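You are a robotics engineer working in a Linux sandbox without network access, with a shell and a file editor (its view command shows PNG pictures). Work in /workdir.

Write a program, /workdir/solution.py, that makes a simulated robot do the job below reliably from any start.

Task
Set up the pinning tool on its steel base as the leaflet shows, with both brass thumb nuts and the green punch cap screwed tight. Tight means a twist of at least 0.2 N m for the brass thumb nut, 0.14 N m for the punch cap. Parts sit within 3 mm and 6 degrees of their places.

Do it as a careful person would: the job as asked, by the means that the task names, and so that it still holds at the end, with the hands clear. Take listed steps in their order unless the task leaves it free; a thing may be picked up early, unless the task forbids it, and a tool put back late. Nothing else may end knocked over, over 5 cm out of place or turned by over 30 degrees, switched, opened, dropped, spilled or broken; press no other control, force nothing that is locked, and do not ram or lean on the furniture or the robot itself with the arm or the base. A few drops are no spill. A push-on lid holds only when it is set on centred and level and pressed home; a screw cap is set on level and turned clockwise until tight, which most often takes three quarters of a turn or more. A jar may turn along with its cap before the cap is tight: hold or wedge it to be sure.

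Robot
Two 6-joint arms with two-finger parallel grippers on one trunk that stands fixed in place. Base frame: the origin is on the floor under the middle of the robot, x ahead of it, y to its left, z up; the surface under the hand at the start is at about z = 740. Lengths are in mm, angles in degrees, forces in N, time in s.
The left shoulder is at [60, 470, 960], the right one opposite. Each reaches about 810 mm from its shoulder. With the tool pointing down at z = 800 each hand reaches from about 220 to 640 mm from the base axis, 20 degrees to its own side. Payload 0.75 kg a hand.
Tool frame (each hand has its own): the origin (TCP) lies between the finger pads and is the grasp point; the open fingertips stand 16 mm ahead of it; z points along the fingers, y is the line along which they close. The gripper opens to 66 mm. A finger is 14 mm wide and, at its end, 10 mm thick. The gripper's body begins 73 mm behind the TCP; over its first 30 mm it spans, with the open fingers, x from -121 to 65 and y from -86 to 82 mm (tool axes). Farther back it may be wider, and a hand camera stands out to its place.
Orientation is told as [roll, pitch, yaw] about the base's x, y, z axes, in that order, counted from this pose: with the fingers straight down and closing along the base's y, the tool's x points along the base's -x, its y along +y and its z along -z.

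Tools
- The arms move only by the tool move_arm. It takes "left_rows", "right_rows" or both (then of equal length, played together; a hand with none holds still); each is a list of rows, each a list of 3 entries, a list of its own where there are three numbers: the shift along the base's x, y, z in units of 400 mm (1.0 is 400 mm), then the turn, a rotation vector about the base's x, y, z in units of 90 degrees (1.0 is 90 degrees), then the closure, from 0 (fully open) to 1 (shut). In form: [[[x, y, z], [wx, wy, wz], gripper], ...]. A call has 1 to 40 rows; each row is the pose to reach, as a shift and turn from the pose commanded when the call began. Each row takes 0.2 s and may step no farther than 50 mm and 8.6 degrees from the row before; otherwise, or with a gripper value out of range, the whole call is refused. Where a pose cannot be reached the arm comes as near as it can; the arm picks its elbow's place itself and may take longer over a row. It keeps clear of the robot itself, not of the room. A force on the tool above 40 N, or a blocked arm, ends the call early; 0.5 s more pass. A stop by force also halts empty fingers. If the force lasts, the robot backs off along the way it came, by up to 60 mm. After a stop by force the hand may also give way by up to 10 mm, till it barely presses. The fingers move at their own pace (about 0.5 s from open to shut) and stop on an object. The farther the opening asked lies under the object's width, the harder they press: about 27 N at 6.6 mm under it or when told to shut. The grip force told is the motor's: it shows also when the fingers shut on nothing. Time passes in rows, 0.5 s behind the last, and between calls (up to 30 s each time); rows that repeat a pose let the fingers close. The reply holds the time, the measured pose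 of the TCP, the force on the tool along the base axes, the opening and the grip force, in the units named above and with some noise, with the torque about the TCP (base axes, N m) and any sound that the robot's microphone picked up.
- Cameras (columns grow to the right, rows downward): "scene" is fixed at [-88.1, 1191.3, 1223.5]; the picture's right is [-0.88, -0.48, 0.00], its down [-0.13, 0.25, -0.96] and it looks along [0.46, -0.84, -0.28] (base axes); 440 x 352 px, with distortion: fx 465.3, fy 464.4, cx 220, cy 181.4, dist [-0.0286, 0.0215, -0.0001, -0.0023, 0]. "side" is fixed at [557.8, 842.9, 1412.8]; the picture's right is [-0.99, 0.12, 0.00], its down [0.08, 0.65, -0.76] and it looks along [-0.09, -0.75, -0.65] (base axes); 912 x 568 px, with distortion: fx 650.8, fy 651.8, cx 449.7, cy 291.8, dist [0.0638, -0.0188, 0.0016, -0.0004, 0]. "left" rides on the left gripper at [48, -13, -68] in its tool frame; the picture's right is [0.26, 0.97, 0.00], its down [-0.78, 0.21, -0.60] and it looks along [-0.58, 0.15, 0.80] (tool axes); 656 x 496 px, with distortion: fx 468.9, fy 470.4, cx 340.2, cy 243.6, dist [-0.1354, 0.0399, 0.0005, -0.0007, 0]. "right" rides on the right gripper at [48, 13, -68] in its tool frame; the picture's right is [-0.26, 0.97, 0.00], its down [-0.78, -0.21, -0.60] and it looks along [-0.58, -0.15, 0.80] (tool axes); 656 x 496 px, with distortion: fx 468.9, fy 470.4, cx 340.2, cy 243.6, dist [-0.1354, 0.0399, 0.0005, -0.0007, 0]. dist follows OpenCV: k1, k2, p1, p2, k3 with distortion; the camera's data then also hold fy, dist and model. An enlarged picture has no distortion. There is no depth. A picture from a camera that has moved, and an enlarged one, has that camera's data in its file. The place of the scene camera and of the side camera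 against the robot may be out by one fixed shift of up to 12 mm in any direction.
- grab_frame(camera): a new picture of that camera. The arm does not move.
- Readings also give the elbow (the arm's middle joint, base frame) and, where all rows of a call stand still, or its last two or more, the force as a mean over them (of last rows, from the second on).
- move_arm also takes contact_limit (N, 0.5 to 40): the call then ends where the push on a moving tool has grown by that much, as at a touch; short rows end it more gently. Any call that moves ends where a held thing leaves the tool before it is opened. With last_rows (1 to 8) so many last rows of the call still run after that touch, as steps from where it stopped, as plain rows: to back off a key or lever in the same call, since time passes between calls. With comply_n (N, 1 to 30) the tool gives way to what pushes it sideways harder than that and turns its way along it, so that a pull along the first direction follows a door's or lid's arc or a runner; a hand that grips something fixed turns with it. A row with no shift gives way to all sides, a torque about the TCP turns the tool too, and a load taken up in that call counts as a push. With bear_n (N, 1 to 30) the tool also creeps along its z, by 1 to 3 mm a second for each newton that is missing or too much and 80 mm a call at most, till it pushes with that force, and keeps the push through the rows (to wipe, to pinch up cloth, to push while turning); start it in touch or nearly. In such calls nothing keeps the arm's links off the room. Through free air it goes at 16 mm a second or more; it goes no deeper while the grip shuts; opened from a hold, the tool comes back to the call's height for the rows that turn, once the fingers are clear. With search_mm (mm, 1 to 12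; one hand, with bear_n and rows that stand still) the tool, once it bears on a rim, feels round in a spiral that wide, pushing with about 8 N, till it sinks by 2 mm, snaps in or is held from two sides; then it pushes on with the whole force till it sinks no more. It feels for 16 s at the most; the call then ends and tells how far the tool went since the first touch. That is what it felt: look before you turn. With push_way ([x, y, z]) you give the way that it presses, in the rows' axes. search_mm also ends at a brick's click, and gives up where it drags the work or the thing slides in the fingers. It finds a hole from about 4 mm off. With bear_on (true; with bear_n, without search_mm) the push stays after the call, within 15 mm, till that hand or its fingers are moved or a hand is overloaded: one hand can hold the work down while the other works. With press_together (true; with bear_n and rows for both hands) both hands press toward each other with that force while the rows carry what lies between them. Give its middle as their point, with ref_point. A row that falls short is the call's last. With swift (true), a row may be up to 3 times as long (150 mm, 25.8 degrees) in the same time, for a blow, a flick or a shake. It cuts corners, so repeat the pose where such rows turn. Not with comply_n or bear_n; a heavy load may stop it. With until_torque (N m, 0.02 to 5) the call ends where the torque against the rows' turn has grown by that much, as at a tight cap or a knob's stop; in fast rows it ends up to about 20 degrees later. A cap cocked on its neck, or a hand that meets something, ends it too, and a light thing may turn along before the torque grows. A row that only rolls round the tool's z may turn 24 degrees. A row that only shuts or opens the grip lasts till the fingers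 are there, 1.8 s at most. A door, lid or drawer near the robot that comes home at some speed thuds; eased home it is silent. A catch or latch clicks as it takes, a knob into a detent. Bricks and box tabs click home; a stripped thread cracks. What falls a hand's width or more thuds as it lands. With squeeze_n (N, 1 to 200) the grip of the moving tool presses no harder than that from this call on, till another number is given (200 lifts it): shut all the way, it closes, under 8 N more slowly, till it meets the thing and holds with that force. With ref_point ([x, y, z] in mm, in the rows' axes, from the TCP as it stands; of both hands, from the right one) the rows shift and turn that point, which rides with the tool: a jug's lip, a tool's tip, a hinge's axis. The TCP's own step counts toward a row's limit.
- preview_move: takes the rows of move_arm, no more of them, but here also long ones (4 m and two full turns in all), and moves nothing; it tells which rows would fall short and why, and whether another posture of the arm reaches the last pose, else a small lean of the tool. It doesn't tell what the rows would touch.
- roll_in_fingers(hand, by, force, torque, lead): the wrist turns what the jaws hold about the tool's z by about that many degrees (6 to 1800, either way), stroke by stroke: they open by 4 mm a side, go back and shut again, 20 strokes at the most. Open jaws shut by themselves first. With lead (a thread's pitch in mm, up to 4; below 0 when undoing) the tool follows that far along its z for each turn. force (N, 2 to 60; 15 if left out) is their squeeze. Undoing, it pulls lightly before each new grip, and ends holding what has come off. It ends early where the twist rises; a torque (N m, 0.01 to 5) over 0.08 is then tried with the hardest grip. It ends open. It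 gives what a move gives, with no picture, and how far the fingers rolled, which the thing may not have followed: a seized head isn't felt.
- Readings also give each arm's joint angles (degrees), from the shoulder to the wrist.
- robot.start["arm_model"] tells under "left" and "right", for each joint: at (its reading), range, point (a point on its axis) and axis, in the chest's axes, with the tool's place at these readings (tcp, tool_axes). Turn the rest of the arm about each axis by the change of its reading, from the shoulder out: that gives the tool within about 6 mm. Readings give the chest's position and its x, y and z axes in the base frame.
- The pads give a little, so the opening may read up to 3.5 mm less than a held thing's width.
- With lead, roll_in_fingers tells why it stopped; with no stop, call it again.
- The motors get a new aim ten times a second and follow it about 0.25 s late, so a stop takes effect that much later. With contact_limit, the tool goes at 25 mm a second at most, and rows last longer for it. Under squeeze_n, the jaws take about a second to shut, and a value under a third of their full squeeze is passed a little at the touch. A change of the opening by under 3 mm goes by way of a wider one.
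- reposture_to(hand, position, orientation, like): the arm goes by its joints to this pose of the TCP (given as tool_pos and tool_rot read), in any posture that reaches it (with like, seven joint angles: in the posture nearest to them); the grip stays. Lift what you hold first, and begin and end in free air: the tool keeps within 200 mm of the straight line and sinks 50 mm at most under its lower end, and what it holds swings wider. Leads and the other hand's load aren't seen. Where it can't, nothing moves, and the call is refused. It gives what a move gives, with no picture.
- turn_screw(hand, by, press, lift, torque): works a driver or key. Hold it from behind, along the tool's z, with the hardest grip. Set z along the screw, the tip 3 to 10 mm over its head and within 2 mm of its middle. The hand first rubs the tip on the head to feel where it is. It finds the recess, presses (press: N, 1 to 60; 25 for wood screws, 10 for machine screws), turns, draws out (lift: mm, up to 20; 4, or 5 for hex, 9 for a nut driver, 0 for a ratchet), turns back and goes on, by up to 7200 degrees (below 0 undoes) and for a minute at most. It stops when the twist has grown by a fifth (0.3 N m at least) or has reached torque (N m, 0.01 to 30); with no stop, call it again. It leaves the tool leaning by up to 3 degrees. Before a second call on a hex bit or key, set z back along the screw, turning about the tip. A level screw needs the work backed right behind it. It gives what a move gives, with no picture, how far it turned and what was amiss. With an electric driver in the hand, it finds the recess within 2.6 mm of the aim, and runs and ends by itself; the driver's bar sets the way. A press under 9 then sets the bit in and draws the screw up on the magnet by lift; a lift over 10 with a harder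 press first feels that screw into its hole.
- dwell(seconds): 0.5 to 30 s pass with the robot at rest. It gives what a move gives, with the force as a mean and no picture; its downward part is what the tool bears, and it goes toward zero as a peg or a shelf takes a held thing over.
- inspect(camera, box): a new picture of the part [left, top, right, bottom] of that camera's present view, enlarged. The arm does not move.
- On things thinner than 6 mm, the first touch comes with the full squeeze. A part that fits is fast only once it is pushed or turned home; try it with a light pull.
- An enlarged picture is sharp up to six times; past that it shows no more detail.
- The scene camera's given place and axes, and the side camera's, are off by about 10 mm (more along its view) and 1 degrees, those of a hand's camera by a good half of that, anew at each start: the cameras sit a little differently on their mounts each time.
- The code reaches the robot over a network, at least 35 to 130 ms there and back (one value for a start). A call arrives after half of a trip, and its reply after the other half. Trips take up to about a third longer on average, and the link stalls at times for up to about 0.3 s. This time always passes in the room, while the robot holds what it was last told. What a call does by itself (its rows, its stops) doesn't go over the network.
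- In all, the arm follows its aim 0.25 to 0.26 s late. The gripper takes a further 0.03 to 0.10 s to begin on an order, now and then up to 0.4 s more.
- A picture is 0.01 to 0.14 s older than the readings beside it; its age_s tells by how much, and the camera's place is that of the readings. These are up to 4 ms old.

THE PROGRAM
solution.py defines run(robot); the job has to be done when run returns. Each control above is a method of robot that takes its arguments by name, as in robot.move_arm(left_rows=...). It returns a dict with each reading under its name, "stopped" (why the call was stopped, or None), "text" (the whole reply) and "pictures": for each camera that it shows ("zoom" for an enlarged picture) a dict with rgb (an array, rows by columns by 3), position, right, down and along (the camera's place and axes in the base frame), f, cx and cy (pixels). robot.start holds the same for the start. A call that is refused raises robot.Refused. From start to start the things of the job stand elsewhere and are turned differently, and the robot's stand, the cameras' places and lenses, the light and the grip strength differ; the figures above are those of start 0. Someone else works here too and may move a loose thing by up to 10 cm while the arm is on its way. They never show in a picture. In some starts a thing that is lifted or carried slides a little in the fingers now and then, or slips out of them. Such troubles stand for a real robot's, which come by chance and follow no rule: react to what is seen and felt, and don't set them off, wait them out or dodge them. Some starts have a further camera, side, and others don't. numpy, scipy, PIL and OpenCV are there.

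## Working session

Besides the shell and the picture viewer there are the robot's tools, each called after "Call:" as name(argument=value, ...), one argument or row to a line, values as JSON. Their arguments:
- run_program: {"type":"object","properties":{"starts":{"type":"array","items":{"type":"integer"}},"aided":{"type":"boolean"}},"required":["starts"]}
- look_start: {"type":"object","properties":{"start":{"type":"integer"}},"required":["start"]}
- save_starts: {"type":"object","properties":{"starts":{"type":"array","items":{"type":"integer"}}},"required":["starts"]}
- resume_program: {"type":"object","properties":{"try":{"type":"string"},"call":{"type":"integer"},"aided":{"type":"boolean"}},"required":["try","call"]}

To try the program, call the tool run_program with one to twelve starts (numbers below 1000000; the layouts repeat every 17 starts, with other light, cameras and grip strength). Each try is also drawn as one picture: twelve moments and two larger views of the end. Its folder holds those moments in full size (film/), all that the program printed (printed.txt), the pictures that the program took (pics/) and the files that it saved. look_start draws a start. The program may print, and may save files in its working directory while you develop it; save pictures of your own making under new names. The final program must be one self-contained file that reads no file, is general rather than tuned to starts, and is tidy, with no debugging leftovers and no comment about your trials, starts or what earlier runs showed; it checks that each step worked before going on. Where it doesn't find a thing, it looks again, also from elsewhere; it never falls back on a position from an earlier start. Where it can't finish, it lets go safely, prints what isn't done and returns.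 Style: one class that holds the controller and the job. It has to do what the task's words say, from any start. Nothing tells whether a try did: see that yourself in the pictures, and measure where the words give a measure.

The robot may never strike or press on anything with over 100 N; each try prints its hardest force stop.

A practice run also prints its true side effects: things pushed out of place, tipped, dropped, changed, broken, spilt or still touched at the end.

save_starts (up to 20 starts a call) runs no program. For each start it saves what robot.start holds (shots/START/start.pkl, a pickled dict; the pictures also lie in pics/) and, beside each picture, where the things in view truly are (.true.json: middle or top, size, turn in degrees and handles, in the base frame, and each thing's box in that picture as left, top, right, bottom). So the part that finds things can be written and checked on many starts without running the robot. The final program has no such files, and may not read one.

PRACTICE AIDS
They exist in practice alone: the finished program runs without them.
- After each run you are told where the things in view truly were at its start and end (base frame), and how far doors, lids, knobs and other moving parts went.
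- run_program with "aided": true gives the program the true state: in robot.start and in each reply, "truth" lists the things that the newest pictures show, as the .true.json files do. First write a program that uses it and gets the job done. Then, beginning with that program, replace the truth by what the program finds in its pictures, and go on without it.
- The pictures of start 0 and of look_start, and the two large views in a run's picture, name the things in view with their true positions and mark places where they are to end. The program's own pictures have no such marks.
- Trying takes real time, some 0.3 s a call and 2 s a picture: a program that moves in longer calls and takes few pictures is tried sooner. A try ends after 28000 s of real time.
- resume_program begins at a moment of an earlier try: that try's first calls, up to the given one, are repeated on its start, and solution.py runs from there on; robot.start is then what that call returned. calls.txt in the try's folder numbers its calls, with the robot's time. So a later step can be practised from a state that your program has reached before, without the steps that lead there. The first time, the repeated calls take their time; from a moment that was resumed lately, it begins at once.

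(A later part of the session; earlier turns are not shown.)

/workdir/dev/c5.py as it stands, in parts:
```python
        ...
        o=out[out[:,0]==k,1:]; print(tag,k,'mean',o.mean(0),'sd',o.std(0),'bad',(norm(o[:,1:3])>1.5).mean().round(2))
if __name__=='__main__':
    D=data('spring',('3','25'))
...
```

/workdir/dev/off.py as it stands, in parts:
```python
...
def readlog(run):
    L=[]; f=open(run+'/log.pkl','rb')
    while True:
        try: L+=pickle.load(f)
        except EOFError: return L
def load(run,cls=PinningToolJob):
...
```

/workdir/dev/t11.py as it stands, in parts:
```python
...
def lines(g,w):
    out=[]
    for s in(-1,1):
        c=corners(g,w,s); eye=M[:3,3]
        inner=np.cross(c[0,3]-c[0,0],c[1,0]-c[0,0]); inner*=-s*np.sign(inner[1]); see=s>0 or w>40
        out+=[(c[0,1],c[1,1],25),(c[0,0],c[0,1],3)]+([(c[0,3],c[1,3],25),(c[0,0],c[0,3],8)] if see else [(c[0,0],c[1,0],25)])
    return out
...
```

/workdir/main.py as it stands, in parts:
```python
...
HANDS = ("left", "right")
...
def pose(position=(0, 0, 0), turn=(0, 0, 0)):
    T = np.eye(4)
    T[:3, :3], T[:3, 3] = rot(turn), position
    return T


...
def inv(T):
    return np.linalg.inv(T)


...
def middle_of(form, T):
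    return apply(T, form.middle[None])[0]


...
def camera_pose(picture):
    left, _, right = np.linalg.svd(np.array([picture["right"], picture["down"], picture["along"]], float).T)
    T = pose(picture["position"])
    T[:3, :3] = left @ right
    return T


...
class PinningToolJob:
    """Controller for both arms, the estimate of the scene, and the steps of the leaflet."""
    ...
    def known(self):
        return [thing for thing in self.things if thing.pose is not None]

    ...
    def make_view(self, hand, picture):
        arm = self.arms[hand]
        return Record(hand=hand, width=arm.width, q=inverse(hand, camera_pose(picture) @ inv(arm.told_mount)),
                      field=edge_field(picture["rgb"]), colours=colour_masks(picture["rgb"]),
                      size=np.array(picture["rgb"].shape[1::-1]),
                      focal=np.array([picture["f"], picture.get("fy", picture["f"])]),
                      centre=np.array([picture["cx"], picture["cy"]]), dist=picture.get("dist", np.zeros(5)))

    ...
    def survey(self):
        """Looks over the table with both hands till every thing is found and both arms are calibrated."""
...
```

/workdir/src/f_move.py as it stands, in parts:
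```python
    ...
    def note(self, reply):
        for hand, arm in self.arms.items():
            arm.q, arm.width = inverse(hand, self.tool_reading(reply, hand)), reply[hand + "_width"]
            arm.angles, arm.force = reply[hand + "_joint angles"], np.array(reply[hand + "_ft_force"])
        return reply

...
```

```bash
cd /workdir; ls runs/036_start151/pics | wc -l; awk '$4=="grab_frame"{printf "%s@%s ",$1,$2}' runs/036_start151/calls.txt | cut -c1-1200; echo; sed -n 1,330p src/e_find.py
```

```text
1096
4@6.8 6@9.5 8@12.9 10@18.0 12@21.2 14@24.1 16@27.1 18@28.5 21@37.9 23@40.6 25@43.9 27@49.0 29@51.9 31@54.9 33@57.7 35@59.0 38@94.5 40@97.0 42@100.9 44@103.2 46@107.7 48@110.8 50@113.7 52@117.5 55@122.3 57@124.8 59@128.7 61@131.0 63@135.5 65@138.6 67@141.6 69@145.2 72@183.4 74@189.8 77@204.2 79@212.8 81@215.7 83@225.4 85@235.1 88@244.8 90@250.7 92@253.5 95@266.4 98@279.9 101@293.1 103@296.1 105@306.0 107@315.6 110@327.2 113@338.5 116@350.0 119@361.0 122@372.4 125@381.8 128@392.2 130@398.6 132@401.8 134@408.7 137@420.4 140@432.2 143@444.1 146@458.7 149@470.0 152@478.4 155@489.6 158@502.5 161@513.8 164@524.1 167@533.9 170@542.7 172@550.8 174@553.7 176@564.5 179@576.0 182@586.3 185@598.6 188@613.1 191@623.8 194@631.7 197@641.1 200@651.3 203@661.7 206@669.8 209@680.3 211@686.6 214@698.8 216@705.8 218@708.7 220@717.1 222@725.7 225@735.4 227@740.1 229@742.9 232@755.8 235@768.5 238@781.9 240@784.7 242@796.8 245@808.5 248@819.7 251@831.4 254@842.0 257@853.0 260@863.5 263@874.4 266@886.9 269@897.5 272@909.5 275@923.4 278@934.8 281@944.6 284@955.9 287@968.7 290@979.6 293@989.9 296@999.4 299@1008.2 302@1017.8 305@1028.2 308@1040.8 311@1055.1 314@1066.4 317@1076.7 320@1087.9 323@1099.3 326@1110


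    # ------------------------------------------------------------ finding things

    def explained(self, view, pixels, things):
        """Which of the pixels lie on the outlines of these things."""
        mask = np.zeros(view.size[::-1], np.uint8)
        for thing in things:
            line = trace(view, thing.form, self.expect(view, thing)[0], self.cover(view, [thing]))
            half = line.normals[:, ::-1] * [-0.5, 0.5] * line.lengths[:, None]
            cv2.polylines(mask, list(np.stack([line.pixels - half, line.pixels + half], 1).astype(np.int32)), 0, 1, 6)
        return mask[pixels[:, 1].astype(int), pixels[:, 0].astype(int)] > 0

    def loose_edges(self, views, apart=(), around=None, ground="mat"):
        """By colour, the edges that no known thing explains, as rays and directions over the table.

        They are taken from near the mat or from the islands in it, or else from the whole of a circle
        (middle, radius), large things included.
        """
        rows, large = [], [thing for thing in self.known() if around and thing.kind in LANDMARKS and not thing.holder]
        for view in views:
            pixels, neighbours = edge_pixels(view)
            near = {name: cv2.blur(mask.astype(np.float32), (41, 41) if name == "mat" else (7, 7))[
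                pixels[:, 1].astype(int), pixels[:, 0].astype(int)] > 0.15 for name, mask in view.colours.items()}
            camera, ray = self.camera(view)[0], rays(view, pixels)
            way = ray @ camera[:3, :3].T
            depth = (self.table - camera[2, 3]) / np.minimum(way[:, 2], -0.05)
            foot, slope = camera[:2, 3] + way[:, :2] * depth[:, None], way[:, :2] / way[:, 2:]
            normal = np.cross(ray, rays(view, neighbours)) @ camera[:3, :3].T
            keep = near[ground]
            if around:
                height = np.clip(((around[0][:2] - foot) * slope).sum(1) / norm(slope) ** 2, 0, 85)[:, None]
                keep = (norm(foot + slope * height - around[0][:2]) < around[1]) & ~self.explained(view, pixels, large)
            keep &= (depth < 520) & (np.abs(foot - [520, 80]) < [380, 640]).all(1)
            keep[keep] = ~self.cover(view, [*apart, *large], 2.0)((ray * depth[:, None])[keep])
            rows.append(np.c_[foot, slope, np.arctan2(normal[:, 1], normal[:, 0]), depth,
                              normal[:, 2] / norm(normal[:, :2]), np.transpose(list(near.values()))][keep])
        rows, edges = np.vstack(rows), {}
        for column, name in enumerate(views[0].colours):
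            own = rows[rows[:, 7 + column] > 0]
            # Where edges crowd, as in clutter, each counts less, and most of them are left out.
            cells, crowd = tuple(((own[:, :2] - [140, -560]) / 5).astype(int).T), np.zeros((153, 257))
            np.add.at(crowd, cells, np.sqrt(own[:, 5]))
            weight = np.sqrt(own[:, 5]) / (cv2.GaussianBlur(crowd, (0, 0), 4)[cells] + 20)
            marks = np.arange(0.5, weight.sum() - 1, max(weight.sum() / 6000, 0.1))
            chosen = own[np.searchsorted(np.cumsum(weight), marks)]
            edges[name] = Record(foot=chosen[:, :2], slope=chosen[:, 2:4], angle=chosen[:, 4], steep=chosen[:, 6])
        return edges

    @staticmethod
    def colour_share(view, kind, result):
        pixels = result.line.pixels
        inner = np.vstack([pixels + (pixels.mean(0) - pixels) * depth for depth in (0.1, 0.25)]).round().astype(int)
        return view.colours[KINDS[kind][1]][inner[:, 1], inner[:, 0]].mean() / MIRRORING.get(kind, 1)

    def judge(self, thing, T, views, tilted=False):
        """Tries a pose for a thing in several views; gives the support for it and the refined pose."""
        own, turn = adjoint(inv(T) @ pose(middle_of(thing.form, T))), min(8, 250 / thing.form.radius)
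        covariance = own @ (spread(3, 3, turn, turn) if tilted else spread(3, 0.1, 0.1, turn)) @ own.T
        scores, weights, colours, first = [], [], [], None
        for view in sorted(views, key=lambda view: norm(self.camera(view)[0][:3, 3] - T[:3, 3])):
            camera, rates = self.camera(view)
            C = inv(camera) @ T
            rates = adjoint(inv(C)) @ rates
            noise = rates @ self.covariance @ rates.T
            result = self.sight(view, thing, C, covariance + noise)
            if result is None or (not scores and result.share < 0.4):
                continue
            first = first or result
            scores.append(result.score)
            weights.append(result.share * np.sqrt(result.length))
            colours.append(self.colour_share(view, thing.kind, result))
            if result.score > 0.45:
                step = covariance @ inv(np.eye(6) + result.information @ (covariance + noise))
                T, covariance = T @ twist(step @ result.pull), covariance - step @ result.information @ covariance
            if len(scores) == 6 or (len(scores) == 2 and max(scores) < 0.4):
                break
        if not scores:
            return Record(thing=thing, pose=T, score=0, views=0, colour=0, share=0)
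        return Record(thing=thing, pose=T, tilted=tilted, score=np.average(scores, weights=weights), views=len(scores),
                      colour=np.average(colours, weights=weights), share=first.share, seen=first.pose)

    def candidates(self, thing, views, edges, count):
        """Judged poses for a thing that rests on the table as it was laid out."""
        peaks = vote(thing.form, RESTS[thing.kind][0], edges[KINDS[thing.kind][1]], count)
        return [self.judge(thing, raised(T, self.table), views) for _, T in peaks]

    def fallen_candidates(self, thing, views, voters, around):
        """Judged poses for a thing within a circle, any way up and on top of anything."""
        edges, finds = self.loose_edges(voters, around=around)[KINDS[thing.kind][1]], []
        for rest in RESTS[thing.kind] + PROPPED.get(thing.kind, []):
            peaks = [Record(tally=tally, height=height, pose=raised(T, self.table)) for height in range(0, 81, 10)
                     for tally, T in vote(thing.form, raised(rest, height), edges, 3)]
            peaks = [peak for peak in peaks if self.gap_below(thing, peak.pose) < 9]
            for peak in sorted(peaks, key=lambda peak: -peak.tally)[:5]:
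                ways = (True,) if peak.height else (True, False)
                finds += [self.judge(thing, peak.pose, views, tilted) for tilted in ways]
        return [found for found in finds if self.plausible(found)]

    def plausible(self, found):
        """Whether a find has the right colour, rests on something and is not a thing known already."""
        form, middle = found.thing.form, middle_of(found.thing.form, found.pose)
        lowest = apply(found.pose, form.edges[:, :3])[:, 2].min()
        sunk = np.inf if (form.round or found.thing.kind == "base") and found.pose[2, 2] > 0.95 else 4
        alike = [other for other in self.known() if 0.6 < other.form.radius / form.radius < 1.6]
        return (found.score > 0.42 and found.colour > 0.25 and lowest > self.table - 3.5
                and -sunk < self.gap_below(found.thing, found.pose) < 6
                and all(norm(middle_of(other.form, self.place_of(other)) - middle) > 7 for other in alike))

    def borrowed(self, found, views):
        """The share of a find's outline that runs along the outlines of known things."""
        lines = [trace(view, found.thing.form, inv(self.camera(view)[0]) @ found.pose, self.cover(view))
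                 for view in views]
        shared = [self.explained(view, line.pixels, self.known()) for view, line in zip(views, lines)]
        return np.average(np.concatenate(shared), weights=np.concatenate([line.lengths for line in lines]))

    def gap_below(self, thing, T):
        """How far a thing at this pose is from touching the table or another thing."""
        return self.clearance(T[None], part_balls(thing.form) * [1, 1, 1, 0], [thing])[0]

    def shown_in(self, view, places, height):
        """Which of the places, at this height over the table, a view shows; and where, and their pixels."""
        seen = apply(inv(self.camera(view)[0]), np.c_[places, np.full(len(places), self.table + height)])
        pixels = project(view, seen)
        shown = np.flatnonzero(in_picture(view, pixels) & (seen[:, 2] > 20) & (norm(seen) < 650))
        return shown, seen[shown], pixels[shown].round().astype(int)

    def mat_seen(self, views, places):
        """For places on the table: whether a view shows bare mat there, and whether any shows them at all."""
        bare, shown = np.zeros((2, len(places)), bool)
        for view in views:
            (which, seen, pixels), mount = self.shown_in(view, places, 0), self.arms[view.hand].mount
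            clear = ~behind_fingers(view.width, mount[:3, 3], apply(mount, seen))
            mat = cv2.blur(view.colours["mat"].astype(np.float32), (5, 5)) > 0.9
            bare[which] |= clear & mat[pixels[:, 1], pixels[:, 0]]
            shown[which] |= clear
        return bare, shown

    def map_clutter(self, views):
        """Notes where the table shows strong edges of no known thing: what lies there is to be left alone."""
        marked, shown = np.zeros((2, GROUND[0].size))
        for view in views:
            which, seen, pixels = self.shown_in(view, GROUND.reshape(2, -1).T, 5)
            clear = (norm(seen) < 450) & ~self.cover(view, margin=14)(seen)
            edges = cv2.dilate(np.uint8(view.field[..., 0] + view.field[..., 2] > 0.012), np.ones((7, 7)))
            marked[which] += clear * edges[pixels[:, 1], pixels[:, 0]]
            shown[which] += clear
        self.clutter = cv2.GaussianBlur((marked / (shown + 0.5)).reshape(GROUND[0].shape), (0, 0), 1)

    def clutter_at(self, places):
        cells = np.clip(np.round((places - GROUND[:, 0, 0]) / 4).astype(int), 0, np.array(GROUND[0].shape) - 1)
        return self.clutter[cells[..., 0], cells[..., 1]]

    def remember(self, views):
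        """Keeps of these views what tells where the mat is bare."""
        self.views += [varied(view, field=None, colours={"mat": view.colours["mat"]}) for view in views]

    def find_leaflet(self, views):
        """The standing leaflet covers an oblong of the mat that is bare in front and at both sides."""
        cells, offsets = GROUND.reshape(2, -1).T, np.mgrid[-65:66, -65:66] * 4
        bare, shown = self.mat_seen(views, cells)
        evidence = (1.5 * bare - 0.5 * shown).astype(np.float32).reshape(GROUND[0].shape)
        best = (0.7, None)
        for yaw in np.arange(-20, 20.1, 1):
            depth, aside = np.tensordot(rot(-yaw * DEG * Z)[:2, :2], offsets, 1)
            inside = (depth > 0) & (depth < 100) & (np.abs(aside) < 210)
            around = (depth > -24) & (depth < 100) & (np.abs(aside) < 234) & ~inside
            kernel = around / around.sum() - 2 * inside / inside.sum()
            match = cv2.filter2D(evidence, -1, kernel.astype(np.float32), borderType=cv2.BORDER_CONSTANT)
            if match.max() > best[0]:
                best = (match.max(), pose([*cells[match.argmax()], self.table]) @ spin(Z, yaw - 90))
        if best[1] is not None:
            self.set_down(self.of("leaflet")[0], best[1] @ spin(X, 54), spread(1, 1, 0.1, 0.1))

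    def find_landmark(self, views):
        """Starts off an arm's calibration with one large thing, found in a single view; tells whether it could."""
        best = Record(merit=0)
        for view in views:
            edges = self.loose_edges([view], self.things)
            for kind in LANDMARKS:
                for found in self.candidates(self.of(kind)[0], [view], edges, 2):
                    found.view, found.merit = view, found.score * found.share**0.5 * (found.colour > 0.4)
                    best = max(best, found, key=lambda entry: entry.merit)
            if best.merit > 0.72:
                break
        if best.merit < 0.5:
            return False
        if best.thing.pose is None:
            self.set_down(best.thing, best.pose, spread(40, 0.1, 0.1, 8))
        expected, rates = self.expect(best.view, best.thing)
        information = inv(spread(1.5, 3, 1, 1))
        self.correct(rates, Record(information=information, pull=information @ untwist(inv(expected) @ best.seen)))
        for view in sorted(views, key=lambda view: norm(view.q - best.view.q)):
            self.absorb(view)
        return True

    def missing(self, kinds):
        return [thing for thing in self.things if thing.pose is None and thing.kind in kinds]

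    def find_things(self, views, voters, kinds, ground):
        """Looks for the missing things of these kinds; the best supported find claims its place first."""
        wanted = {thing.kind: thing for thing in self.missing(kinds)}
        if not wanted:
            return
        edges = self.loose_edges(voters, ground=ground)
        finds = [found for kind, thing in wanted.items()
                 for found in self.candidates(thing, views, edges, 3 if kind in LANDMARKS else 6)]
        for found in sorted(finds, key=lambda found: -found.score):
            missing = self.missing([found.thing.kind])
            middle = middle_of(found.thing.form, found.pose)[None]
            free = all(distance(other.form.solids, apply(inv(other.pose), middle))[0] > 9 for other in self.known())
            if missing and free and found.score > 0.42 and found.colour > 0.4:
                self.log('find', found.thing.kind, found.pose[:2, 3], found.score, found.colour, found.views)
                if found.score > 0.56 and found.views > 1:
                    self.set_down(missing[0], found.pose, spread(2, 0.1, 0.1, min(3, 100 / found.thing.form.radius)))
                else:
                    self.guesses.append(found)
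        self.guesses = [found for found in self.guesses if self.missing([found.thing.kind])]

    def interpret(self, views):
        """Finds what is still missing in a set of views, refining the calibration as things turn up."""
        by_hand = [[view for view in views if view.hand == hand] for hand in HANDS]
        for voters in (views, *by_hand, views):
            for kinds, ground in ((LANDMARKS, "mat"), (SMALL_PARTS, "island"), (SMALL_PARTS, "mat")):
                before = len(self.known())
                if voters:
                    self.find_things(views, voters, kinds, ground)
                if len(self.known()) > before:
                    for view in views:
                        self.absorb(view)

    def survey(self):
        """Looks over the table with both hands till every thing is found and both arms are calibrated."""
        views, started = [], set()
        for number, poses in enumerate(SURVEYS):
            for hand in HANDS:
                own = []
                for entry in poses:
                    self.travel(hand, self.mirrored(hand, entry), OPEN)
                    own.append(self.take_view(hand))
                if number == 0:
                    self.set_fingers(hand, 26)
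                    self.calibrate_mount([own[0], self.take_view(hand), own[3], own[4]])
                if hand in started or self.find_landmark(own[::-1]):
                    started.add(hand)
                views += own
            usable = [view for view in views if view.hand in started]
            if usable:
                self.find_leaflet(usable)
                self.interpret(usable)
                self.reset_covariance()
                for view in sorted(usable, key=lambda view: abs(self.camera(view)[0][1, 3])):
                    self.absorb(view)
                self.find_leaflet(usable)
            if len(started) == 2 and not self.missing(KINDS):
                break
        self.remember(views)
        self.map_clutter(views)
        self.log("survey", [thing.name for thing in self.missing(KINDS)], [np.degrees(arm.offset) for arm in self.arms.values()])
        if len(started) < 2 or self.missing(["base", "leaflet"]):
            raise RuntimeError("the base or the leaflet is not found")

    def stations(self, place, radius):
        """Hand poses from which a ball of this radius is in plain view, the easiest first, each from another side."""
        options, chosen = [], []
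        for hand, reach in product(HANDS, radius + np.array([120, 160, 200, 250])):
            eye, target = apply(self.arms[hand].mount, np.array([[0, 0, 0], [0, -0.15 * reach, reach]]))
            yaws, leans = np.reshape(np.meshgrid(range(0, 360, 15), (-12, 0, 15, 28)), (2, -1))
            tools = np.array([pointing_down(place, yaw, lean) for yaw, lean in zip(yaws, leans)]) @ pose(-target)
            sight = np.linspace([*eye, 0], [*(target + (eye - target) * radius / reach), 0], 30)
            costs = self.pose_costs(hand, tools, OPEN, None) + reach / 10 + np.abs(leans) / 8
            costs += 20 * (self.clearance(tools, sight) < 0)
            costs[self.clearance(tools, hand_balls(hand, OPEN)) < 18] = np.inf
            options += [Record(hand=hand, tool=T, yaw=yaw, cost=cost) for T, yaw, cost in zip(tools, yaws, costs)]
        for likeness, option in product((0.6, 0.93), sorted(options, key=lambda option: option.cost)):
            if np.isfinite(option.cost) and all(np.cos((option.yaw - other.yaw) * DEG) < likeness for other in chosen):
                chosen.append(option)
        return chosen

    def view_from(self, station):
        self.travel(station.hand, station.tool, OPEN)
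        view = self.take_view(station.hand)
        self.absorb(view)
        return view

    def confirm(self, thing, T):
        """Looks closely, from two sides or three, at a place where the thing may be, and takes it up if it is there."""
        middle, radius, views = middle_of(thing.form, T), thing.form.radius + 25, []
        stand_in = [Record(form=thing.form, pose=T, holder=None)]
        with self.counting_on(stand_in):
            stations = self.stations(middle, thing.form.radius)[:3]
        for station in stations:
            with self.counting_on(stand_in):
                views.append(self.view_from(station))
            if len(views) < min(2, len(stations)):
                continue
            finds = self.fallen_candidates(thing, views, views, (middle, radius))
            finds += filter(self.plausible, [self.judge(thing, T, views, tilted=True)])
            finds = [found for found in finds if norm(middle_of(thing.form, found.pose) - middle) < radius + 10]
            self.log("confirm", thing.name, middle, len(views), [(*middle_of(thing.form, f.pose).round(), f.pose[2, 2].round(1), f.tilted, round(f.score, 2), round(f.colour, 2), f.views) for f in sorted(finds, key=lambda f: -f.score)[:3]])
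            finds.sort(key=lambda found: 0.06 * found.tilted + 0.12 / found.views - found.score)
            found = next((found for found in finds if self.borrowed(found, views) < 0.4), None)
            if not found:
                break
            if found.score > 0.5 + 0.2 / found.views and (found.views > 1 or station is stations[-1]):
                self.set_down(thing, found.pose, spread(1.5, 1.5, 2, 2) if found.tilted else spread(1.5, 0.1, 0.1, 2))
                return True
        return False

    def search(self, thing):
        """Looks again for a thing: where it was, then all round there, then over the whole table."""
        guesses = [found for found in self.guesses if found.thing.kind == thing.kind]
        if thing.pose is not None:
            guesses, thing.whereabouts = [Record(pose=thing.pose, score=1)], middle_of(thing.form, thing.pose)
        thing.pose, thing.doubted, views, tried = None, False, [], []
        rounds = [(station, (thing.whereabouts, 125)) for station in self.stations(thing.whereabouts, 115)[:4]]
        wider = [Record(hand=hand, tool=self.mirrored(hand, entry)) for hand in HANDS for entry in sum(SURVEYS, [])]
        wider = [(station, (apply(station.tool, np.array([[-110.0, 0, 220]]))[0], 190)) for station in wider]
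        for station, around in rounds + sorted(wider, key=lambda entry: norm(entry[1][0] - thing.whereabouts)):
            for found in sorted(guesses, key=lambda found: -found.score):
                middle = middle_of(thing.form, found.pose)
                if found.score > 0.42 + 0.03 * len(tried) and all(norm(middle - place) > 20 for place in tried):
                    tried.append(middle)
                    if self.confirm(thing, found.pose):
                        return
            views.append(self.view_from(station))
            self.remember(views[-1:])
            if len(views) > 1:
                guesses = self.fallen_candidates(thing, views[-8:], views[-3:], around)
                self.log("guesses", [(*middle_of(thing.form, f.pose).round(), f.pose[2, 2].round(1), round(f.score, 2), f.views) for f in sorted(guesses, key=lambda f: -f.score)[:4]])
```

View /workdir/runs/036_start151/film.png

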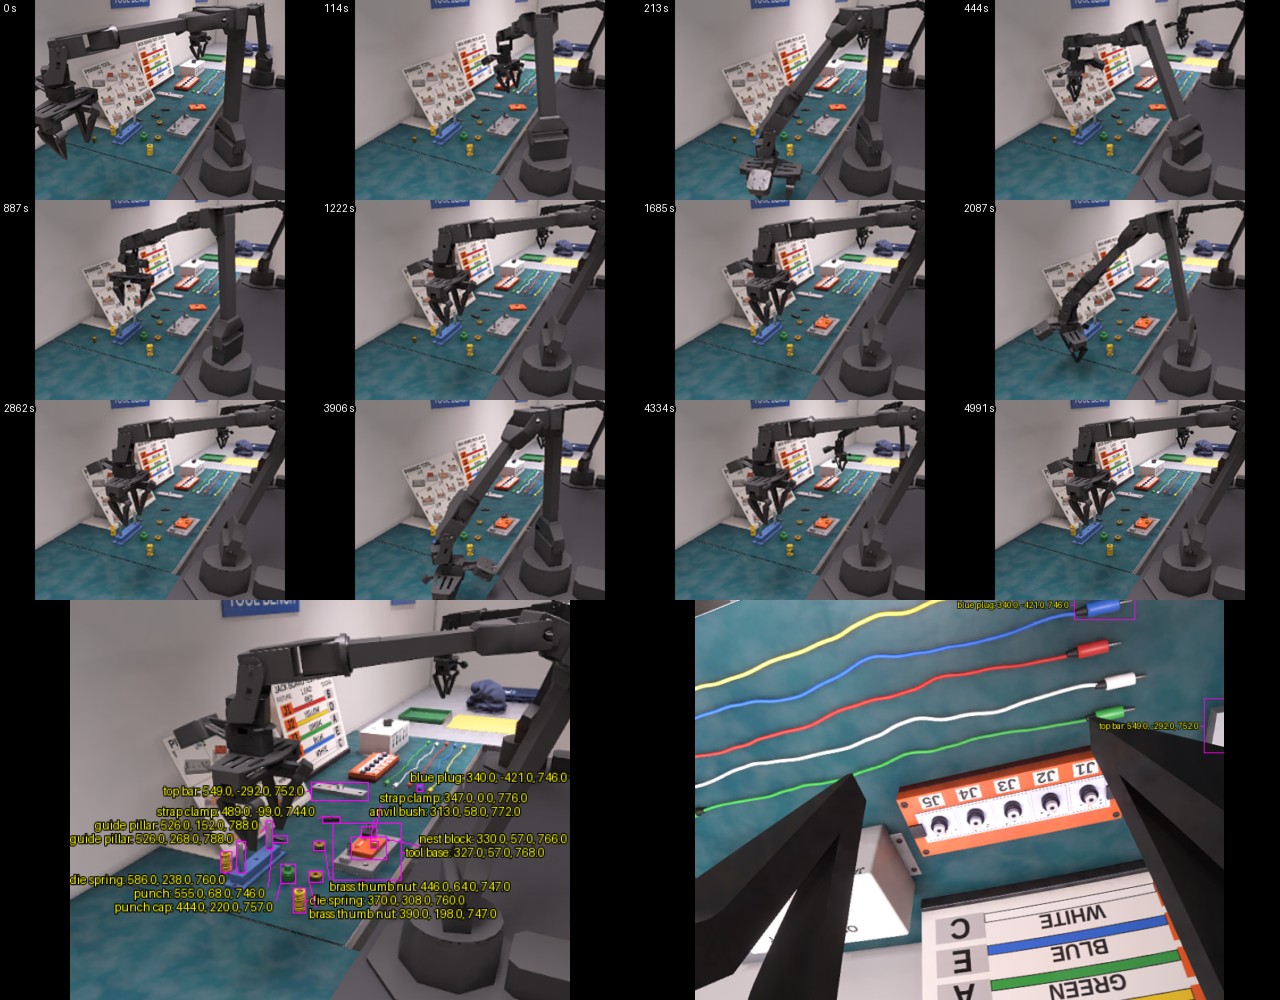

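```bash
cd /workdir; sed -n 220,319p src/d_job.py; sed -n '/^def coarse_offsets/,$p' src/c_pictures.py; ls runs/036_start151/pics | head -50 | grep png | tr '\n' ' '
```

```text
    def make_view(self, hand, picture):
        arm = self.arms[hand]
        return Record(hand=hand, width=arm.width, q=inverse(hand, camera_pose(picture) @ inv(arm.told_mount)),
                      field=edge_field(picture["rgb"]), colours=colour_masks(picture["rgb"]),
                      size=np.array(picture["rgb"].shape[1::-1]),
                      focal=np.array([picture["f"], picture.get("fy", picture["f"])]),
                      centre=np.array([picture["cx"], picture["cy"]]), dist=picture.get("dist", np.zeros(5)))

    def take_view(self, hand):
        view = self.make_view(hand, self.robot.grab_frame(camera=hand)["pictures"][hand])
        self.arms[hand].q = view.q
        return view

    def cover(self, view, apart=(), margin=0.5):
        """A test of which camera-frame points lie behind the fingers or behind other things."""
        mount, camera = self.arms[view.hand].mount, self.camera(view)[0]
        others = [(thing.form, inv(thing.pose) @ (mount if thing.holder else camera)) for thing in self.known()
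                  if all(thing is not other for other in apart) and thing.holder in (None, view.hand)]

        def covered(points):
            result = behind_fingers(view.width, mount[:3, 3], apply(mount, points), margin + 0.3)
            for form, T in others:
                local, eye = apply(T, points), T[:3, 3]
                near = norm(np.cross(local - eye, form.middle - eye)) < (form.radius + 4) * norm(local - eye)
                if near.any():
                    result[near] |= hidden(form.solids, eye, local[near], margin)
            return result
        return covered

    def expect(self, view, thing):
        """A thing's pose in the camera's frame, and how its error depends on the state."""
        arm = self.arms[view.hand]
        camera, rates = self.camera(view)
        if thing.holder:
            camera, rates[:, arm.slot:arm.slot + 12] = arm.mount, 0
        C = inv(camera) @ thing.pose
        rates = -adjoint(inv(C)) @ rates
        rates[:, thing.slot] += np.eye(6)
        return C, rates

    def sight(self, view, thing, C, covariance, enough=400):
        """The fit of a thing's shape, or None if too little of it can be in view."""
        middle = middle_of(thing.form, C)
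        if (np.abs(middle[:2]) > middle[2] * np.array([0.9, 0.65]) + 1.4 * thing.form.radius).any():
            return None
        result = fit(view, thing.form, C, covariance, self.cover(view, [thing]))
        if result is None or result.length < 60 or (result.share < 0.3 and result.length < enough):
            return None
        result.score /= FAINT.get(thing.kind, 1)
        return result

    def track(self, view, thing, doubts=()):
        """Refines a thing's pose in a view; a doubt (a shift, a wider spread) is taken up if the fit gains by it."""
        C, rates = self.expect(view, thing)
        covariance = rates @ self.covariance @ rates.T
        best = plain = self.sight(view, thing, C, covariance, 150)
        taken = (np.zeros(6), 0)
        settled = not plain or (plain.score > 0.77 and thing.placed and thing.form.round)
        for shift, doubt in () if settled else doubts:
            result = self.sight(view, thing, C @ twist(shift), covariance + doubt)
            needed = max(GOOD_FIT, plain.score + 0.07, best.score + 0.03)
            if result and result.score > needed and result.share > 0.6 * plain.share:
                self.log("doubt", thing.name, best and best.score, result.score, untwist(inv(C) @ result.pose) * [1, 1, 1, 57, 57, 57])
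                best, taken = result, (shift, doubt)
        thing.score = best.score if best else 0
        if thing.score > GOOD_FIT:
            thing.pose = thing.pose @ twist(taken[0])
            self.covariance[thing.slot, thing.slot] += taken[1]
            self.correct(rates, best)
            thing.doubted = False
        elif best and best.score < 0.3 and (best.share > 0.6 and best.length > 120 or best.length > 600):
            self.log("doubted", thing.name, best.score, best.share, best.length)
            thing.doubted = True

    def absorb(self, view, doubts=None):
        """Refines the estimate with every known thing in the view; doubts are given by name."""
        self.let_wander(view.hand, view.q)
        for thing in sorted(self.known(), key=lambda thing: (not thing.holder, -thing.form.radius)):
            thing.score = 0
            if thing.kind != "leaflet" and thing.holder in (None, view.hand):
                self.track(view, thing, (doubts or {}).get(thing.name, ()))

    def calibrate_mount(self, views):
        """Finds how a camera sits on its hand from the outline of the fingers."""
        arm = self.arms[views[0].hand]
        doubt = adjoint(arm.told_mount) @ spread(5.5, 5.5, 0.6, 0.6) @ adjoint(arm.told_mount).T
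        best = (0, arm.told_mount)
        for first in range(len(views)):
            C, covariance, scores = inv(arm.told_mount), doubt, []
            for view in views[first:] + views[:first]:
                result = fit(view, finger_outline(view.width, view.hand), C, covariance,
                             lambda points: np.zeros(len(points), bool))
                scores.append(result.score if result else 0)
                if scores[-1] > 0.6:
                    C, covariance = result.pose, inv(inv(covariance) + 0.2 * result.information)
            best = max(best, (np.mean(scores), inv(C)), key=lambda entry: entry[0])
            if min(scores) > 0.75:
                break
        arm.mount = best[1]
        self.log("mount", best[0])
def coarse_offsets(view, line, rates, covariance, window):
    """Searches shifts and the two next likeliest deformations for the best lie of an outline."""
    values, vectors = np.linalg.eigh(covariance)
    modes = rates @ vectors * np.sqrt(np.maximum(values, 0))
    modes -= line.normals @ np.linalg.lstsq(line.normals, modes, rcond=None)[0]
    modes, sizes, _ = np.linalg.svd(modes / np.sqrt(len(modes)), full_matrices=False)
    modes *= np.sqrt(len(modes))
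    amounts = [np.linspace(-2.2, 2.2, 2 * min(int(size / 1.5), 5) + 1) * size * (size > 1.5) for size in sizes[:2]]
    steps = np.arange(-window, window + 1, max(2, window / 22))
    shifts = np.stack(np.meshgrid(steps, steps), -1).reshape(-1, 2)
    every = slice(None, None, len(modes) // 70 + 1)
    soft = Record(field=cv2.GaussianBlur(view.field, (0, 0), 1.8) * 2) if window > 25 else view
    best = (-1, None)
    for bend in (a * modes[:, 0] + b * modes[:, 1] for a in amounts[0] for b in amounts[1]):
        pixels = (line.pixels + bend[:, None] * line.normals)[every, None] + shifts
        strength = np.minimum(edge_strength(soft, pixels, line.normals[every], cv2.INTER_LINEAR) / 0.07, 1)
        support = np.average(strength, 0, line.lengths[every]) - 0.05 * norm(shifts) / window
        if support.max() > best[0]:
            best = (support.max(), bend + line.normals @ shifts[support.argmax()])
    return best[1]


def fit(view, form, expected, covariance, covered):
    """Fits a shape to the edges near its expected camera-frame pose; None if it is out of sight."""
    C, line = expected, trace(view, form, expected, covered)
    if len(line.points) < 12:
        return None
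    rates = pixel_rates(view, C, line)
    reach = np.clip(2.5 * np.sqrt(np.percentile(((rates @ covariance) * rates).sum(1), 80)), 3, 80)
    if reach > 8:
        wanted = coarse_offsets(view, line, rates, covariance, reach)
        C = C @ twist(np.linalg.solve(covariance @ rates.T @ rates + np.eye(6), covariance @ rates.T @ wanted))
        reach = np.clip(np.ptp(line.pixels, axis=0).max() / 12, 4, min(reach, 16))
    for reach in np.geomspace(reach, 2, 2 + int(reach > 4) + int(reach > 8)):
        line = trace(view, form, C, covered)
        if len(line.points) < 12:
            return None
        offsets, quality = nearby_edges(view, line.pixels, line.normals, reach)
        if form is SHAPES["spring"]:
            quality = on_rim(view.colours["coils"], line.pixels, line.normals, offsets, quality)
        rates, moved, step = pixel_rates(view, C, line), untwist(inv(expected) @ C), np.zeros(6)
        for scale in np.geomspace(reach * 0.6, max(reach * 0.25, 0.6), 6):
            miss = offsets - (rates @ step)[:, None]
            belief = quality * np.exp(-0.5 * (miss / scale) ** 2)
            belief /= belief.sum(1, keepdims=True) + 0.25
            # Errors of neighbouring edge points are alike: 10 pixels of edge count as one reading.
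            weighted = rates.T * np.minimum(line.lengths / 10, 1) / scale**2
            information = (weighted * belief.sum(1)) @ rates
            pull = weighted @ (belief * offsets).sum(1) + information @ moved
            step = np.linalg.solve(covariance @ information + np.eye(6), covariance @ pull) - moved
        C = C @ twist(step)
    support = (quality * np.exp(-0.5 * (miss / 0.9) ** 2)).max(1)
    return Record(pose=C, score=np.average(support, weights=line.lengths), share=line.share, line=line,
                  length=line.lengths.sum(), information=information, pull=pull)


def edge_pixels(view):
    """The crests of the picture's edges, and a neighbour along the edge for each."""
    xx, xy, yy = cv2.split(view.field)
    strength = np.sqrt(np.hypot(xx - yy, 2 * xy))
    rows, columns = np.nonzero(strength[2:-2, 2:-2] > 0.028)
    rows, columns = rows + 2, columns + 2
    angle = 0.5 * np.arctan2(2 * xy[rows, columns], (xx - yy)[rows, columns])
    du, dv = np.round(np.cos(angle)).astype(int), np.round(np.sin(angle)).astype(int)
    crest = strength[rows, columns] > np.maximum(strength[rows + dv, columns + du], strength[rows - dv, columns - du])
    pixels = np.c_[columns, rows][crest].astype(float)
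    return pixels, pixels + np.c_[-np.sin(angle), np.cos(angle)][crest]


HUES = {"orange": (-15, 27), "yellow": (27, 75), "green": (75, 165), "mat": (165, 208), "blue": (208, 255)}


def colour_masks(rgb):
    hue, saturation, value = cv2.split(cv2.cvtColor(cv2.blur(rgb, (2, 2)).astype(np.float32), cv2.COLOR_RGB2HSV))
    hue = (hue + 15) % 360 - 15
    vivid = (saturation > 0.24) & (saturation * value > 11)
    masks = {name: vivid & (hue >= low) & (hue < high) for name, (low, high) in HUES.items()}
    masks["grey"], masks["brass"] = ~vivid, vivid & (hue > 15) & (hue < 140)
    patches = cv2.morphologyEx(np.uint8(~masks["mat"]), cv2.MORPH_OPEN, np.ones((5, 5)))
    _, labels, boxes, _ = cv2.connectedComponentsWithStats(patches)
    masks["island"] = (boxes[:, 2:4].max(1) < 140)[labels]
    masks["coils"] = cv2.morphologyEx(np.float32(masks["yellow"]), cv2.MORPH_CLOSE, np.ones((7, 7)))
    return masks


def vote(form, rest, edges, count):
    """The likeliest table poses of a shape with their tallies, by letting edges vote for place and turn."""
    if len(edges.foot) < 10:
        return []
    points, stretches = outline(form, apply(inv(rest), np.array([[1.0, 2, 3000]]))[0])
    points, stretches = apply(rest, points), stretches @ rest[:3, :3].T
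    rise = stretches[:, 2] / (norm(stretches[:, :2]) + 1e-9)
    gentle = np.flatnonzero(np.abs(rise) < 0.75)
    points, stretches, rise = (array[gentle[::len(gentle) // 70 + 1]] for array in (points, stretches, rise))
    cell = np.clip(form.radius / 18, 2.5, 5)
    turns = 1 if form.round and abs(rest[2, 2]) > 0.9 else int(np.clip(form.radius * 1.5, 36, 72))
    # Each edge spans a plane with the camera; two turns of the shape lay a given stretch into that plane.
    swing = np.arccos(np.clip(-edges.steep[:, None] * rise, -1, 1))
    angles = edges.angle[:, None] - np.arctan2(stretches[:, 1], stretches[:, 0]) + np.array([swing, -swing])
    arm = (points[:, 0] + 1j * points[:, 1]) * np.exp(1j * angles)
    centres = edges.foot[:, None] + edges.slope[:, None] * points[:, 2:] - np.stack([arm.real, arm.imag], -1)
    low = edges.foot.min(0) - 30
    size = ((edges.foot.max(0) + 30 - low) / cell).astype(int) + 1
    outward = (points[:, :2] - points[:, :2].mean(0)) / np.ptp(points[:, :2], axis=0)
    sides = np.round(np.arctan2(outward[:, 1], outward[:, 0]) * 2 / np.pi) % 4
    index = np.clip(np.round((centres - low) / cell).astype(int), 0, size - 1)
    flat = (np.round(angles / (2 * np.pi) * turns).astype(int) % turns * size[0] + index[..., 0]) * size[1]
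    flat, tally = flat + index[..., 1], np.zeros((turns, *size), np.float32)
    # The four sides of the shape are counted apart, so that one long line cannot outvote a whole outline.
    for side in (sides == number for number in np.unique(sides)):
        votes = np.zeros((turns, *size), np.float32)
        np.add.at(votes.ravel(), flat[..., side].ravel(), np.float32(1 / side.sum()))
        for layer in votes:
            cv2.GaussianBlur(layer, (3, 3), 0, layer)
        for k in range(turns):
            tally[k] += np.sqrt(np.sqrt(2 * votes[k] + votes[k - 1] + votes[(k + 1) % turns]))
    found = []
    for _ in range(count):
        k, i, j = np.unravel_index(tally.argmax(), tally.shape)
        found.append((tally.max(), pose([*(low + cell * np.array([i, j])), 0]) @ spin(Z, 360 * k / turns) @ rest))
        near = round(max(8, form.radius / 4) / cell)
        tally[np.arange(k - 3, k + 4) % turns, max(i - near, 0):i + near + 1, max(j - near, 0):j + near + 1] = 0
    return found


000_left.png 000_right.png 000_scene.png 000_side.png 005_left.png 007_left.png 010_left.png 013_left.png 015_left.png 018_left.png 020_left.png 022_left.png 026_right.png 029_right.png 031_right.png 034_right.png 036_right.png 039_right.png 041_right.png 043_right.png 047_left.png 049_left.png 052_left.png 054_left.png 057_left.png 
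```

```bash
cd /workdir; python3 - <<'E'
import glob,cv2,numpy as np
fs=sorted(f for f in glob.glob('runs/036_start151/pics/*.png') if '/000_' not in f)
fs.sort(key=lambda f:int(f.split('/')[-1].split('_')[0]))
ims=[cv2.resize(cv2.imread(f),(410,310),interpolation=cv2.INTER_AREA) for f in fs[:16]]
cv2.imwrite('dev/m.png',np.vstack([np.hstack(ims[i:i+4]) for i in range(0,16,4)]))
E
```

```text
(no output)
```

View /workdir/dev/m.png

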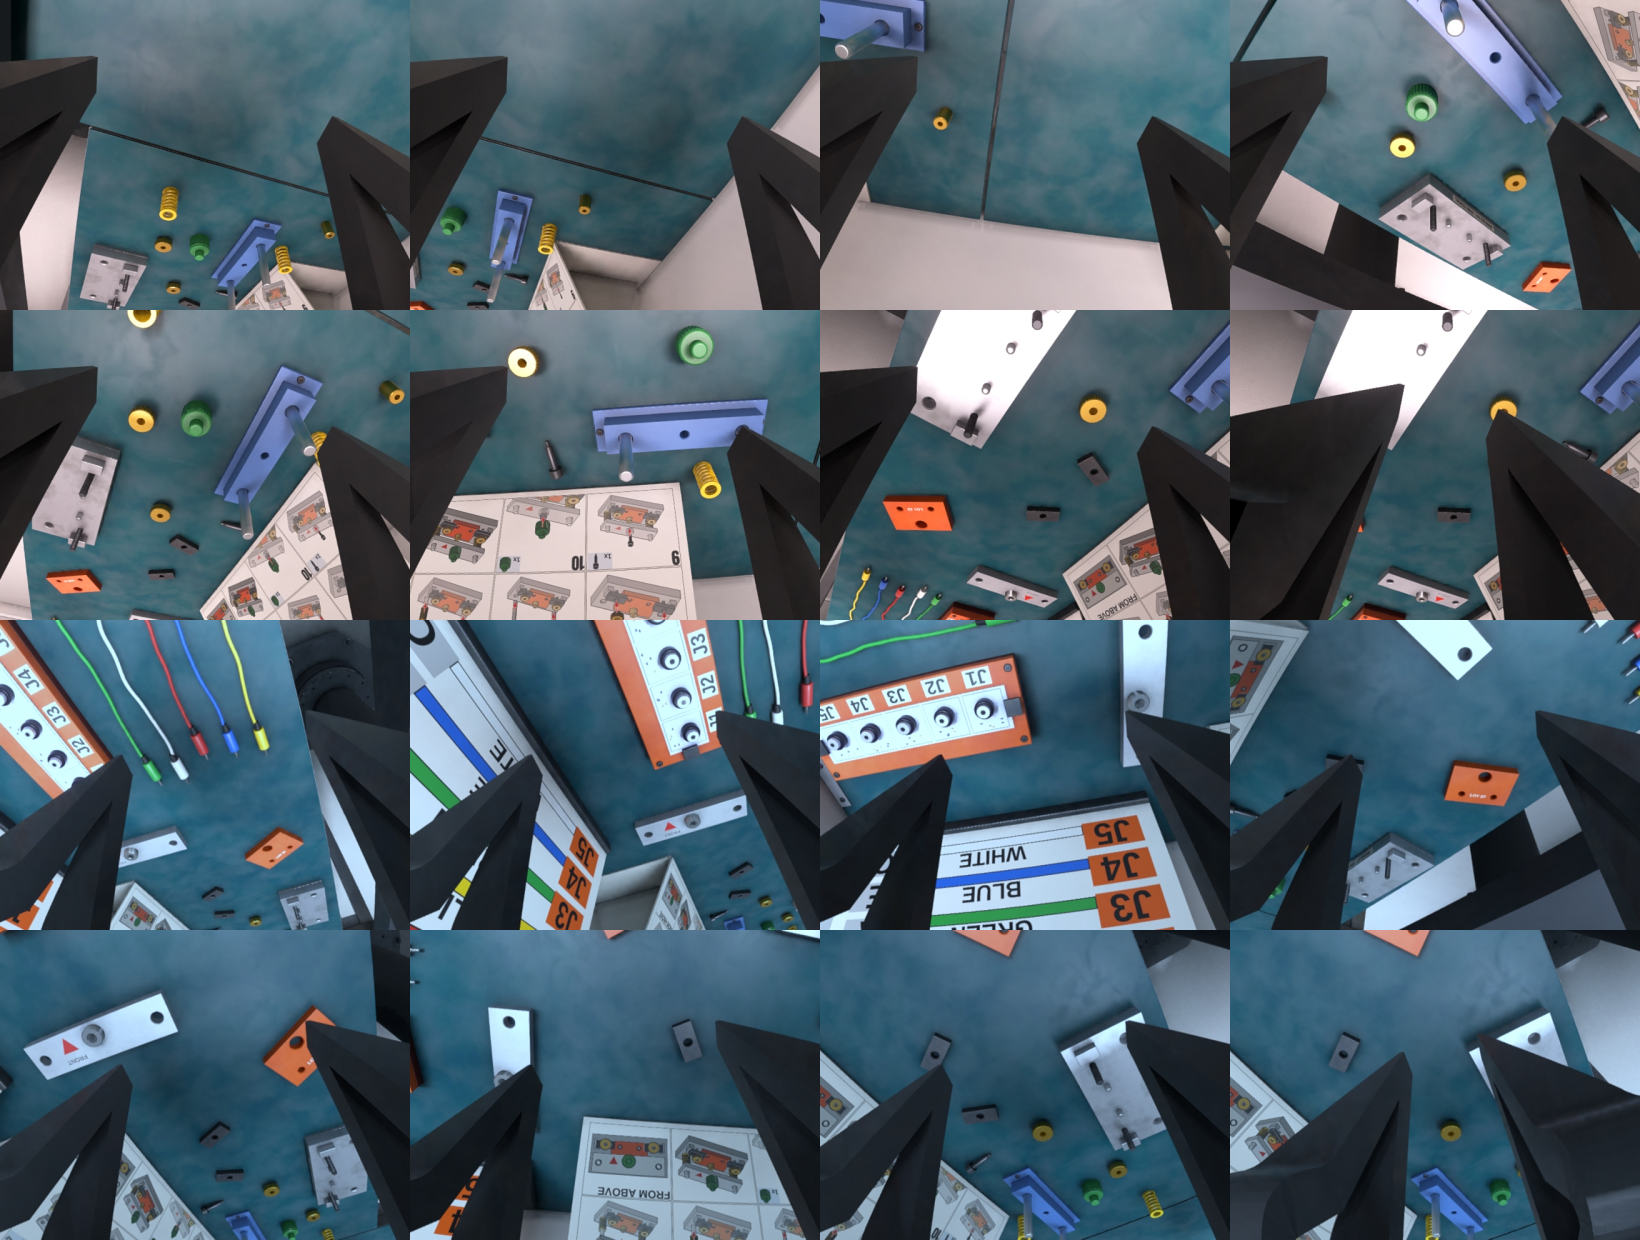

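```bash
cd /workdir; ls dev/*.py | tr '\n' ' '; nproc; free -g | head -2; cat > dev/replay.py <<'E'
"""replay the survey of any run from its pictures"""
from off import *
def pics(run):
    fs=sorted((f for f in glob.glob(run+'/pics/*.png') if '/000_' not in f),key=lambda f:int(f.split('/')[-1].split('_')[0]))
    return fs
def pic(f):
    d=json.load(open(f[:-3]+'json')); d['rgb']=cv2.imread(f)[...,::-1].copy(); return d
class Replay(PinningToolJob):
    verbose=True
    def __init__(s,run):
        s.fs=pics(run); s.k=0; s.lines=[]
        start={'pictures':{h:pic(f'{run}/pics/000_{h}.png') for h in HANDS}}
        s.start_tools={}
        for h in HANDS:
            sg=-1 if h=='left' else 1
            M=np.eye(4); M[:3,3]=[48,13*sg,-68]
            M[:3,:3]=MOUNT[h][:3,:3]
            s.start_tools[h]=camera_pose(start['pictures'][h])@inv(MOUNT[h]); start[h+'_joint angles']=None
        super().__init__(Record(start=start,Refused=KeyError))
    def tool_reading(s,reply,hand): return s.start_tools[hand]
    def travel(s,hand,T,opening=None): s.arms[hand].width=66.
    def set_fingers(s,hand,o,rows=3): s.arms[hand].width=float(o)
    def take_view(s,hand):
        f=s.fs[s.k]; s.k+=1
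        if hand not in f: raise StopIteration('order '+f)
        p=pic(f); v=s.make_view(hand,p); v.rgb=p['rgb']; v.file=f; s.arms[hand].q=v.q; s.all=getattr(s,'all',[])+[v]; return v
    def log(s,*w):
        l=' '.join(f'{x:.2f}' if isinstance(x,(float,np.floating)) else str(x).replace('\n',' ') for x in w); s.lines.append(l)
        if s.verbose: print(l)
L0=readlog('/workdir/runs/035_start130')[0]
MOUNT={h:inv(PinningToolJob.tool_reading(L0,h))@camera_pose(L0['pics'][h]) for h in HANDS}
if __name__=='__main__':
    j=Replay('/workdir/runs/'+sys.argv[1]); old=j.judge
    def judge(thing,T,views,tilted=False):
        r=old(thing,T,views,tilted)
        if r.score>.5 and r.colour<=.4: print('   rejected',thing.kind,r.pose[:2,3].round(),round(r.score,2),'colour',round(r.colour,2),r.views)
        return r
    j.judge=judge
    j.survey()
    for t in j.known(): print(t.name,middle_of(t.form,t.pose).round())
E
sed -n 1,14p src/f_move.py; cd dev; time python3 replay.py 036_start151 | cut -c1-160 | awk '!s[$0]++' | head -70
```

```text
dev/a1.py dev/a2.py dev/a3.py dev/a4.py dev/a5.py dev/a6.py dev/a7.py dev/attrs.py dev/b1.py dev/bor.py dev/build.py dev/c1.py dev/c2.py dev/c3.py dev/c4.py dev/c5.py dev/capstat.py dev/chaos.py dev/chaos2.py dev/ck.py dev/clut.py dev/clut2.py dev/clut3.py dev/clut4.py dev/e1.py dev/e2.py dev/e3.py dev/e4.py dev/e40.py dev/e41.py dev/e42.py dev/e43.py dev/e5.py dev/e_tmp.py dev/ed.py dev/ends.py dev/feels.py dev/final.py dev/final_v1.py dev/final_v2.py dev/fitkin.py dev/fresh.py dev/geo.py dev/harness.py dev/held.py dev/jt.py dev/jumps.py dev/kin.py dev/layouts.py dev/lib0.py dev/looks.py dev/mont.py dev/off.py dev/oor.py dev/oor2.py dev/oor3.py dev/plot.py dev/s61.py dev/s72.py dev/s73.py dev/s75.py dev/s75b.py dev/s77.py dev/s81.py dev/sag.py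 dev/sag2.py dev/sag3.py dev/slips.py dev/stat.py dev/straight.py dev/t1.py dev/t10.py dev/t11.py dev/t2.py dev/t3.py dev/t4.py dev/t5.py dev/t6.py dev/t7.py dev/t8.py dev/t9.py dev/tr.py dev/u1.py dev/u10.py dev/u11.py dev/u2.py dev/u3.py dev/u4.py dev/u5.py dev/u6.py dev/u7.py dev/u8.py dev/u9.py dev/v1.py dev/vis0.py dev/w1.py dev/w2.py dev/x1.py dev/x2.py dev/y1.py dev/z1.py dev/z2.py dev/z3.py dev/z4.py dev/z5.py dev/z6.py 2
               total        used        free      shared  buff/cache   available
Mem:               3           0           3           0           0           3

    # ------------------------------------------------------------ moving

    @staticmethod
    def tool_reading(reply, hand):
        roll, pitch, yaw = reply[hand + "_tool_rot"]
        return pose(reply[hand + "_tool_pos"]) @ spin(Z, yaw) @ spin(Y, pitch) @ spin(X, roll) @ DOWN

    @staticmethod
    def mirrored(hand, entry):
        x, y, z, yaw, lean = entry
        side = 1 if hand == "left" else -1
        return pointing_down([x, side * y, z], side * yaw, lean)

mount 0.96
mount 0.94
   rejected bar [ 539. -300.] 0.87 colour 0.3 6
find rack [524.04 202.52] 0.84 0.91 6
find base [323.2   52.61] 0.80 0.54 6
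   rejected clamp [ 483. -106.] 0.85 colour 0.33 6
find spring [370.65 302.52] 0.92 0.88 3
find cap [443.21 212.98] 0.91 0.85 6
find spring [585.06 228.52] 0.90 1.00 3
find bush [619.51 312.8 ] 0.88 0.96 4
find clamp [495.48  -9.07] 0.82 0.55 6
find nut [442.98  56.95] 0.82 0.84 6
find nut [389.48 192.62] 0.79 0.94 6
find punch [530.08  57.86] 0.73 0.41 6
   rejected clamp [ 484. -106.] 0.85 colour 0.33 6
   rejected clamp [ 488. -104.] 0.52 colour 0.29 6
   rejected clamp [ 481. -108.] 0.65 colour 0.32 6
   rejected bar [ 540. -301.] 0.86 colour 0.31 6
   rejected bar [ 540. -301.] 0.7 colour 0.31 6
   rejected bar [ 540. -301.] 0.87 colour 0.21 6
   rejected clamp [ 485. -107.] 0.87 colour 0.17 6
find clamp [241.85 610.74] 0.50 0.70 1
find clamp [241.91 610.73] 0.50 0.70 1
find clamp [ 467.3  -297.21] 0.43 0.51 6
find clamp [ 467.29 -297.23] 0.43 0.50 6
find clamp [244.51 622.46] 0.48 0.95 2
find clamp [ 467.13 -297.04] 0.43 0.50 6
find clamp [ 467.13 -297.02] 0.43 0.51 6
find clamp [244.54 622.44] 0.48 0.95 2
find clamp [256.19 626.52] 0.45 0.81 2
find clamp [256.2  626.54] 0.45 0.81 2
find clamp [241.62 611.26] 0.48 0.75 2
find clamp [241.7  611.27] 0.48 0.74 2
find clamp [256.11 626.38] 0.44 0.81 2
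find clamp [ 467.25 -297.23] 0.43 0.51 6
find clamp [ 467.25 -297.25] 0.43 0.51 6
find clamp [ 467.11 -297.05] 0.43 0.50 6
find clamp [ 467.12 -297.02] 0.43 0.51 6
survey ['clamp 2', 'bar'] [array([-0.46, -0.01, -0.15, -1.3 , -1.01,  0.02]), array([-1.74, -0.07,  0.01,  1.57,  3.69,  0.2 ])]
leaflet [740. -10. 840.]
rack [526. 202. 753.]
base [324.  52. 768.]
nest [ 336. -194.  746.]
bush [621. 312. 752.]
clamp 1 [496. -10. 745.]
nut 1 [443.  56. 748.]
nut 2 [390. 192. 748.]
pillar 1 [525. 144. 789.]
pillar 2 [527. 260. 789.]
spring 1 [371. 302. 760.]
spring 2 [586. 228. 760.]
punch [552.  59. 746.]
cap [444. 212. 758.]
real	1m52.390s
user	1m43.881s
sys	0m10.842s
```

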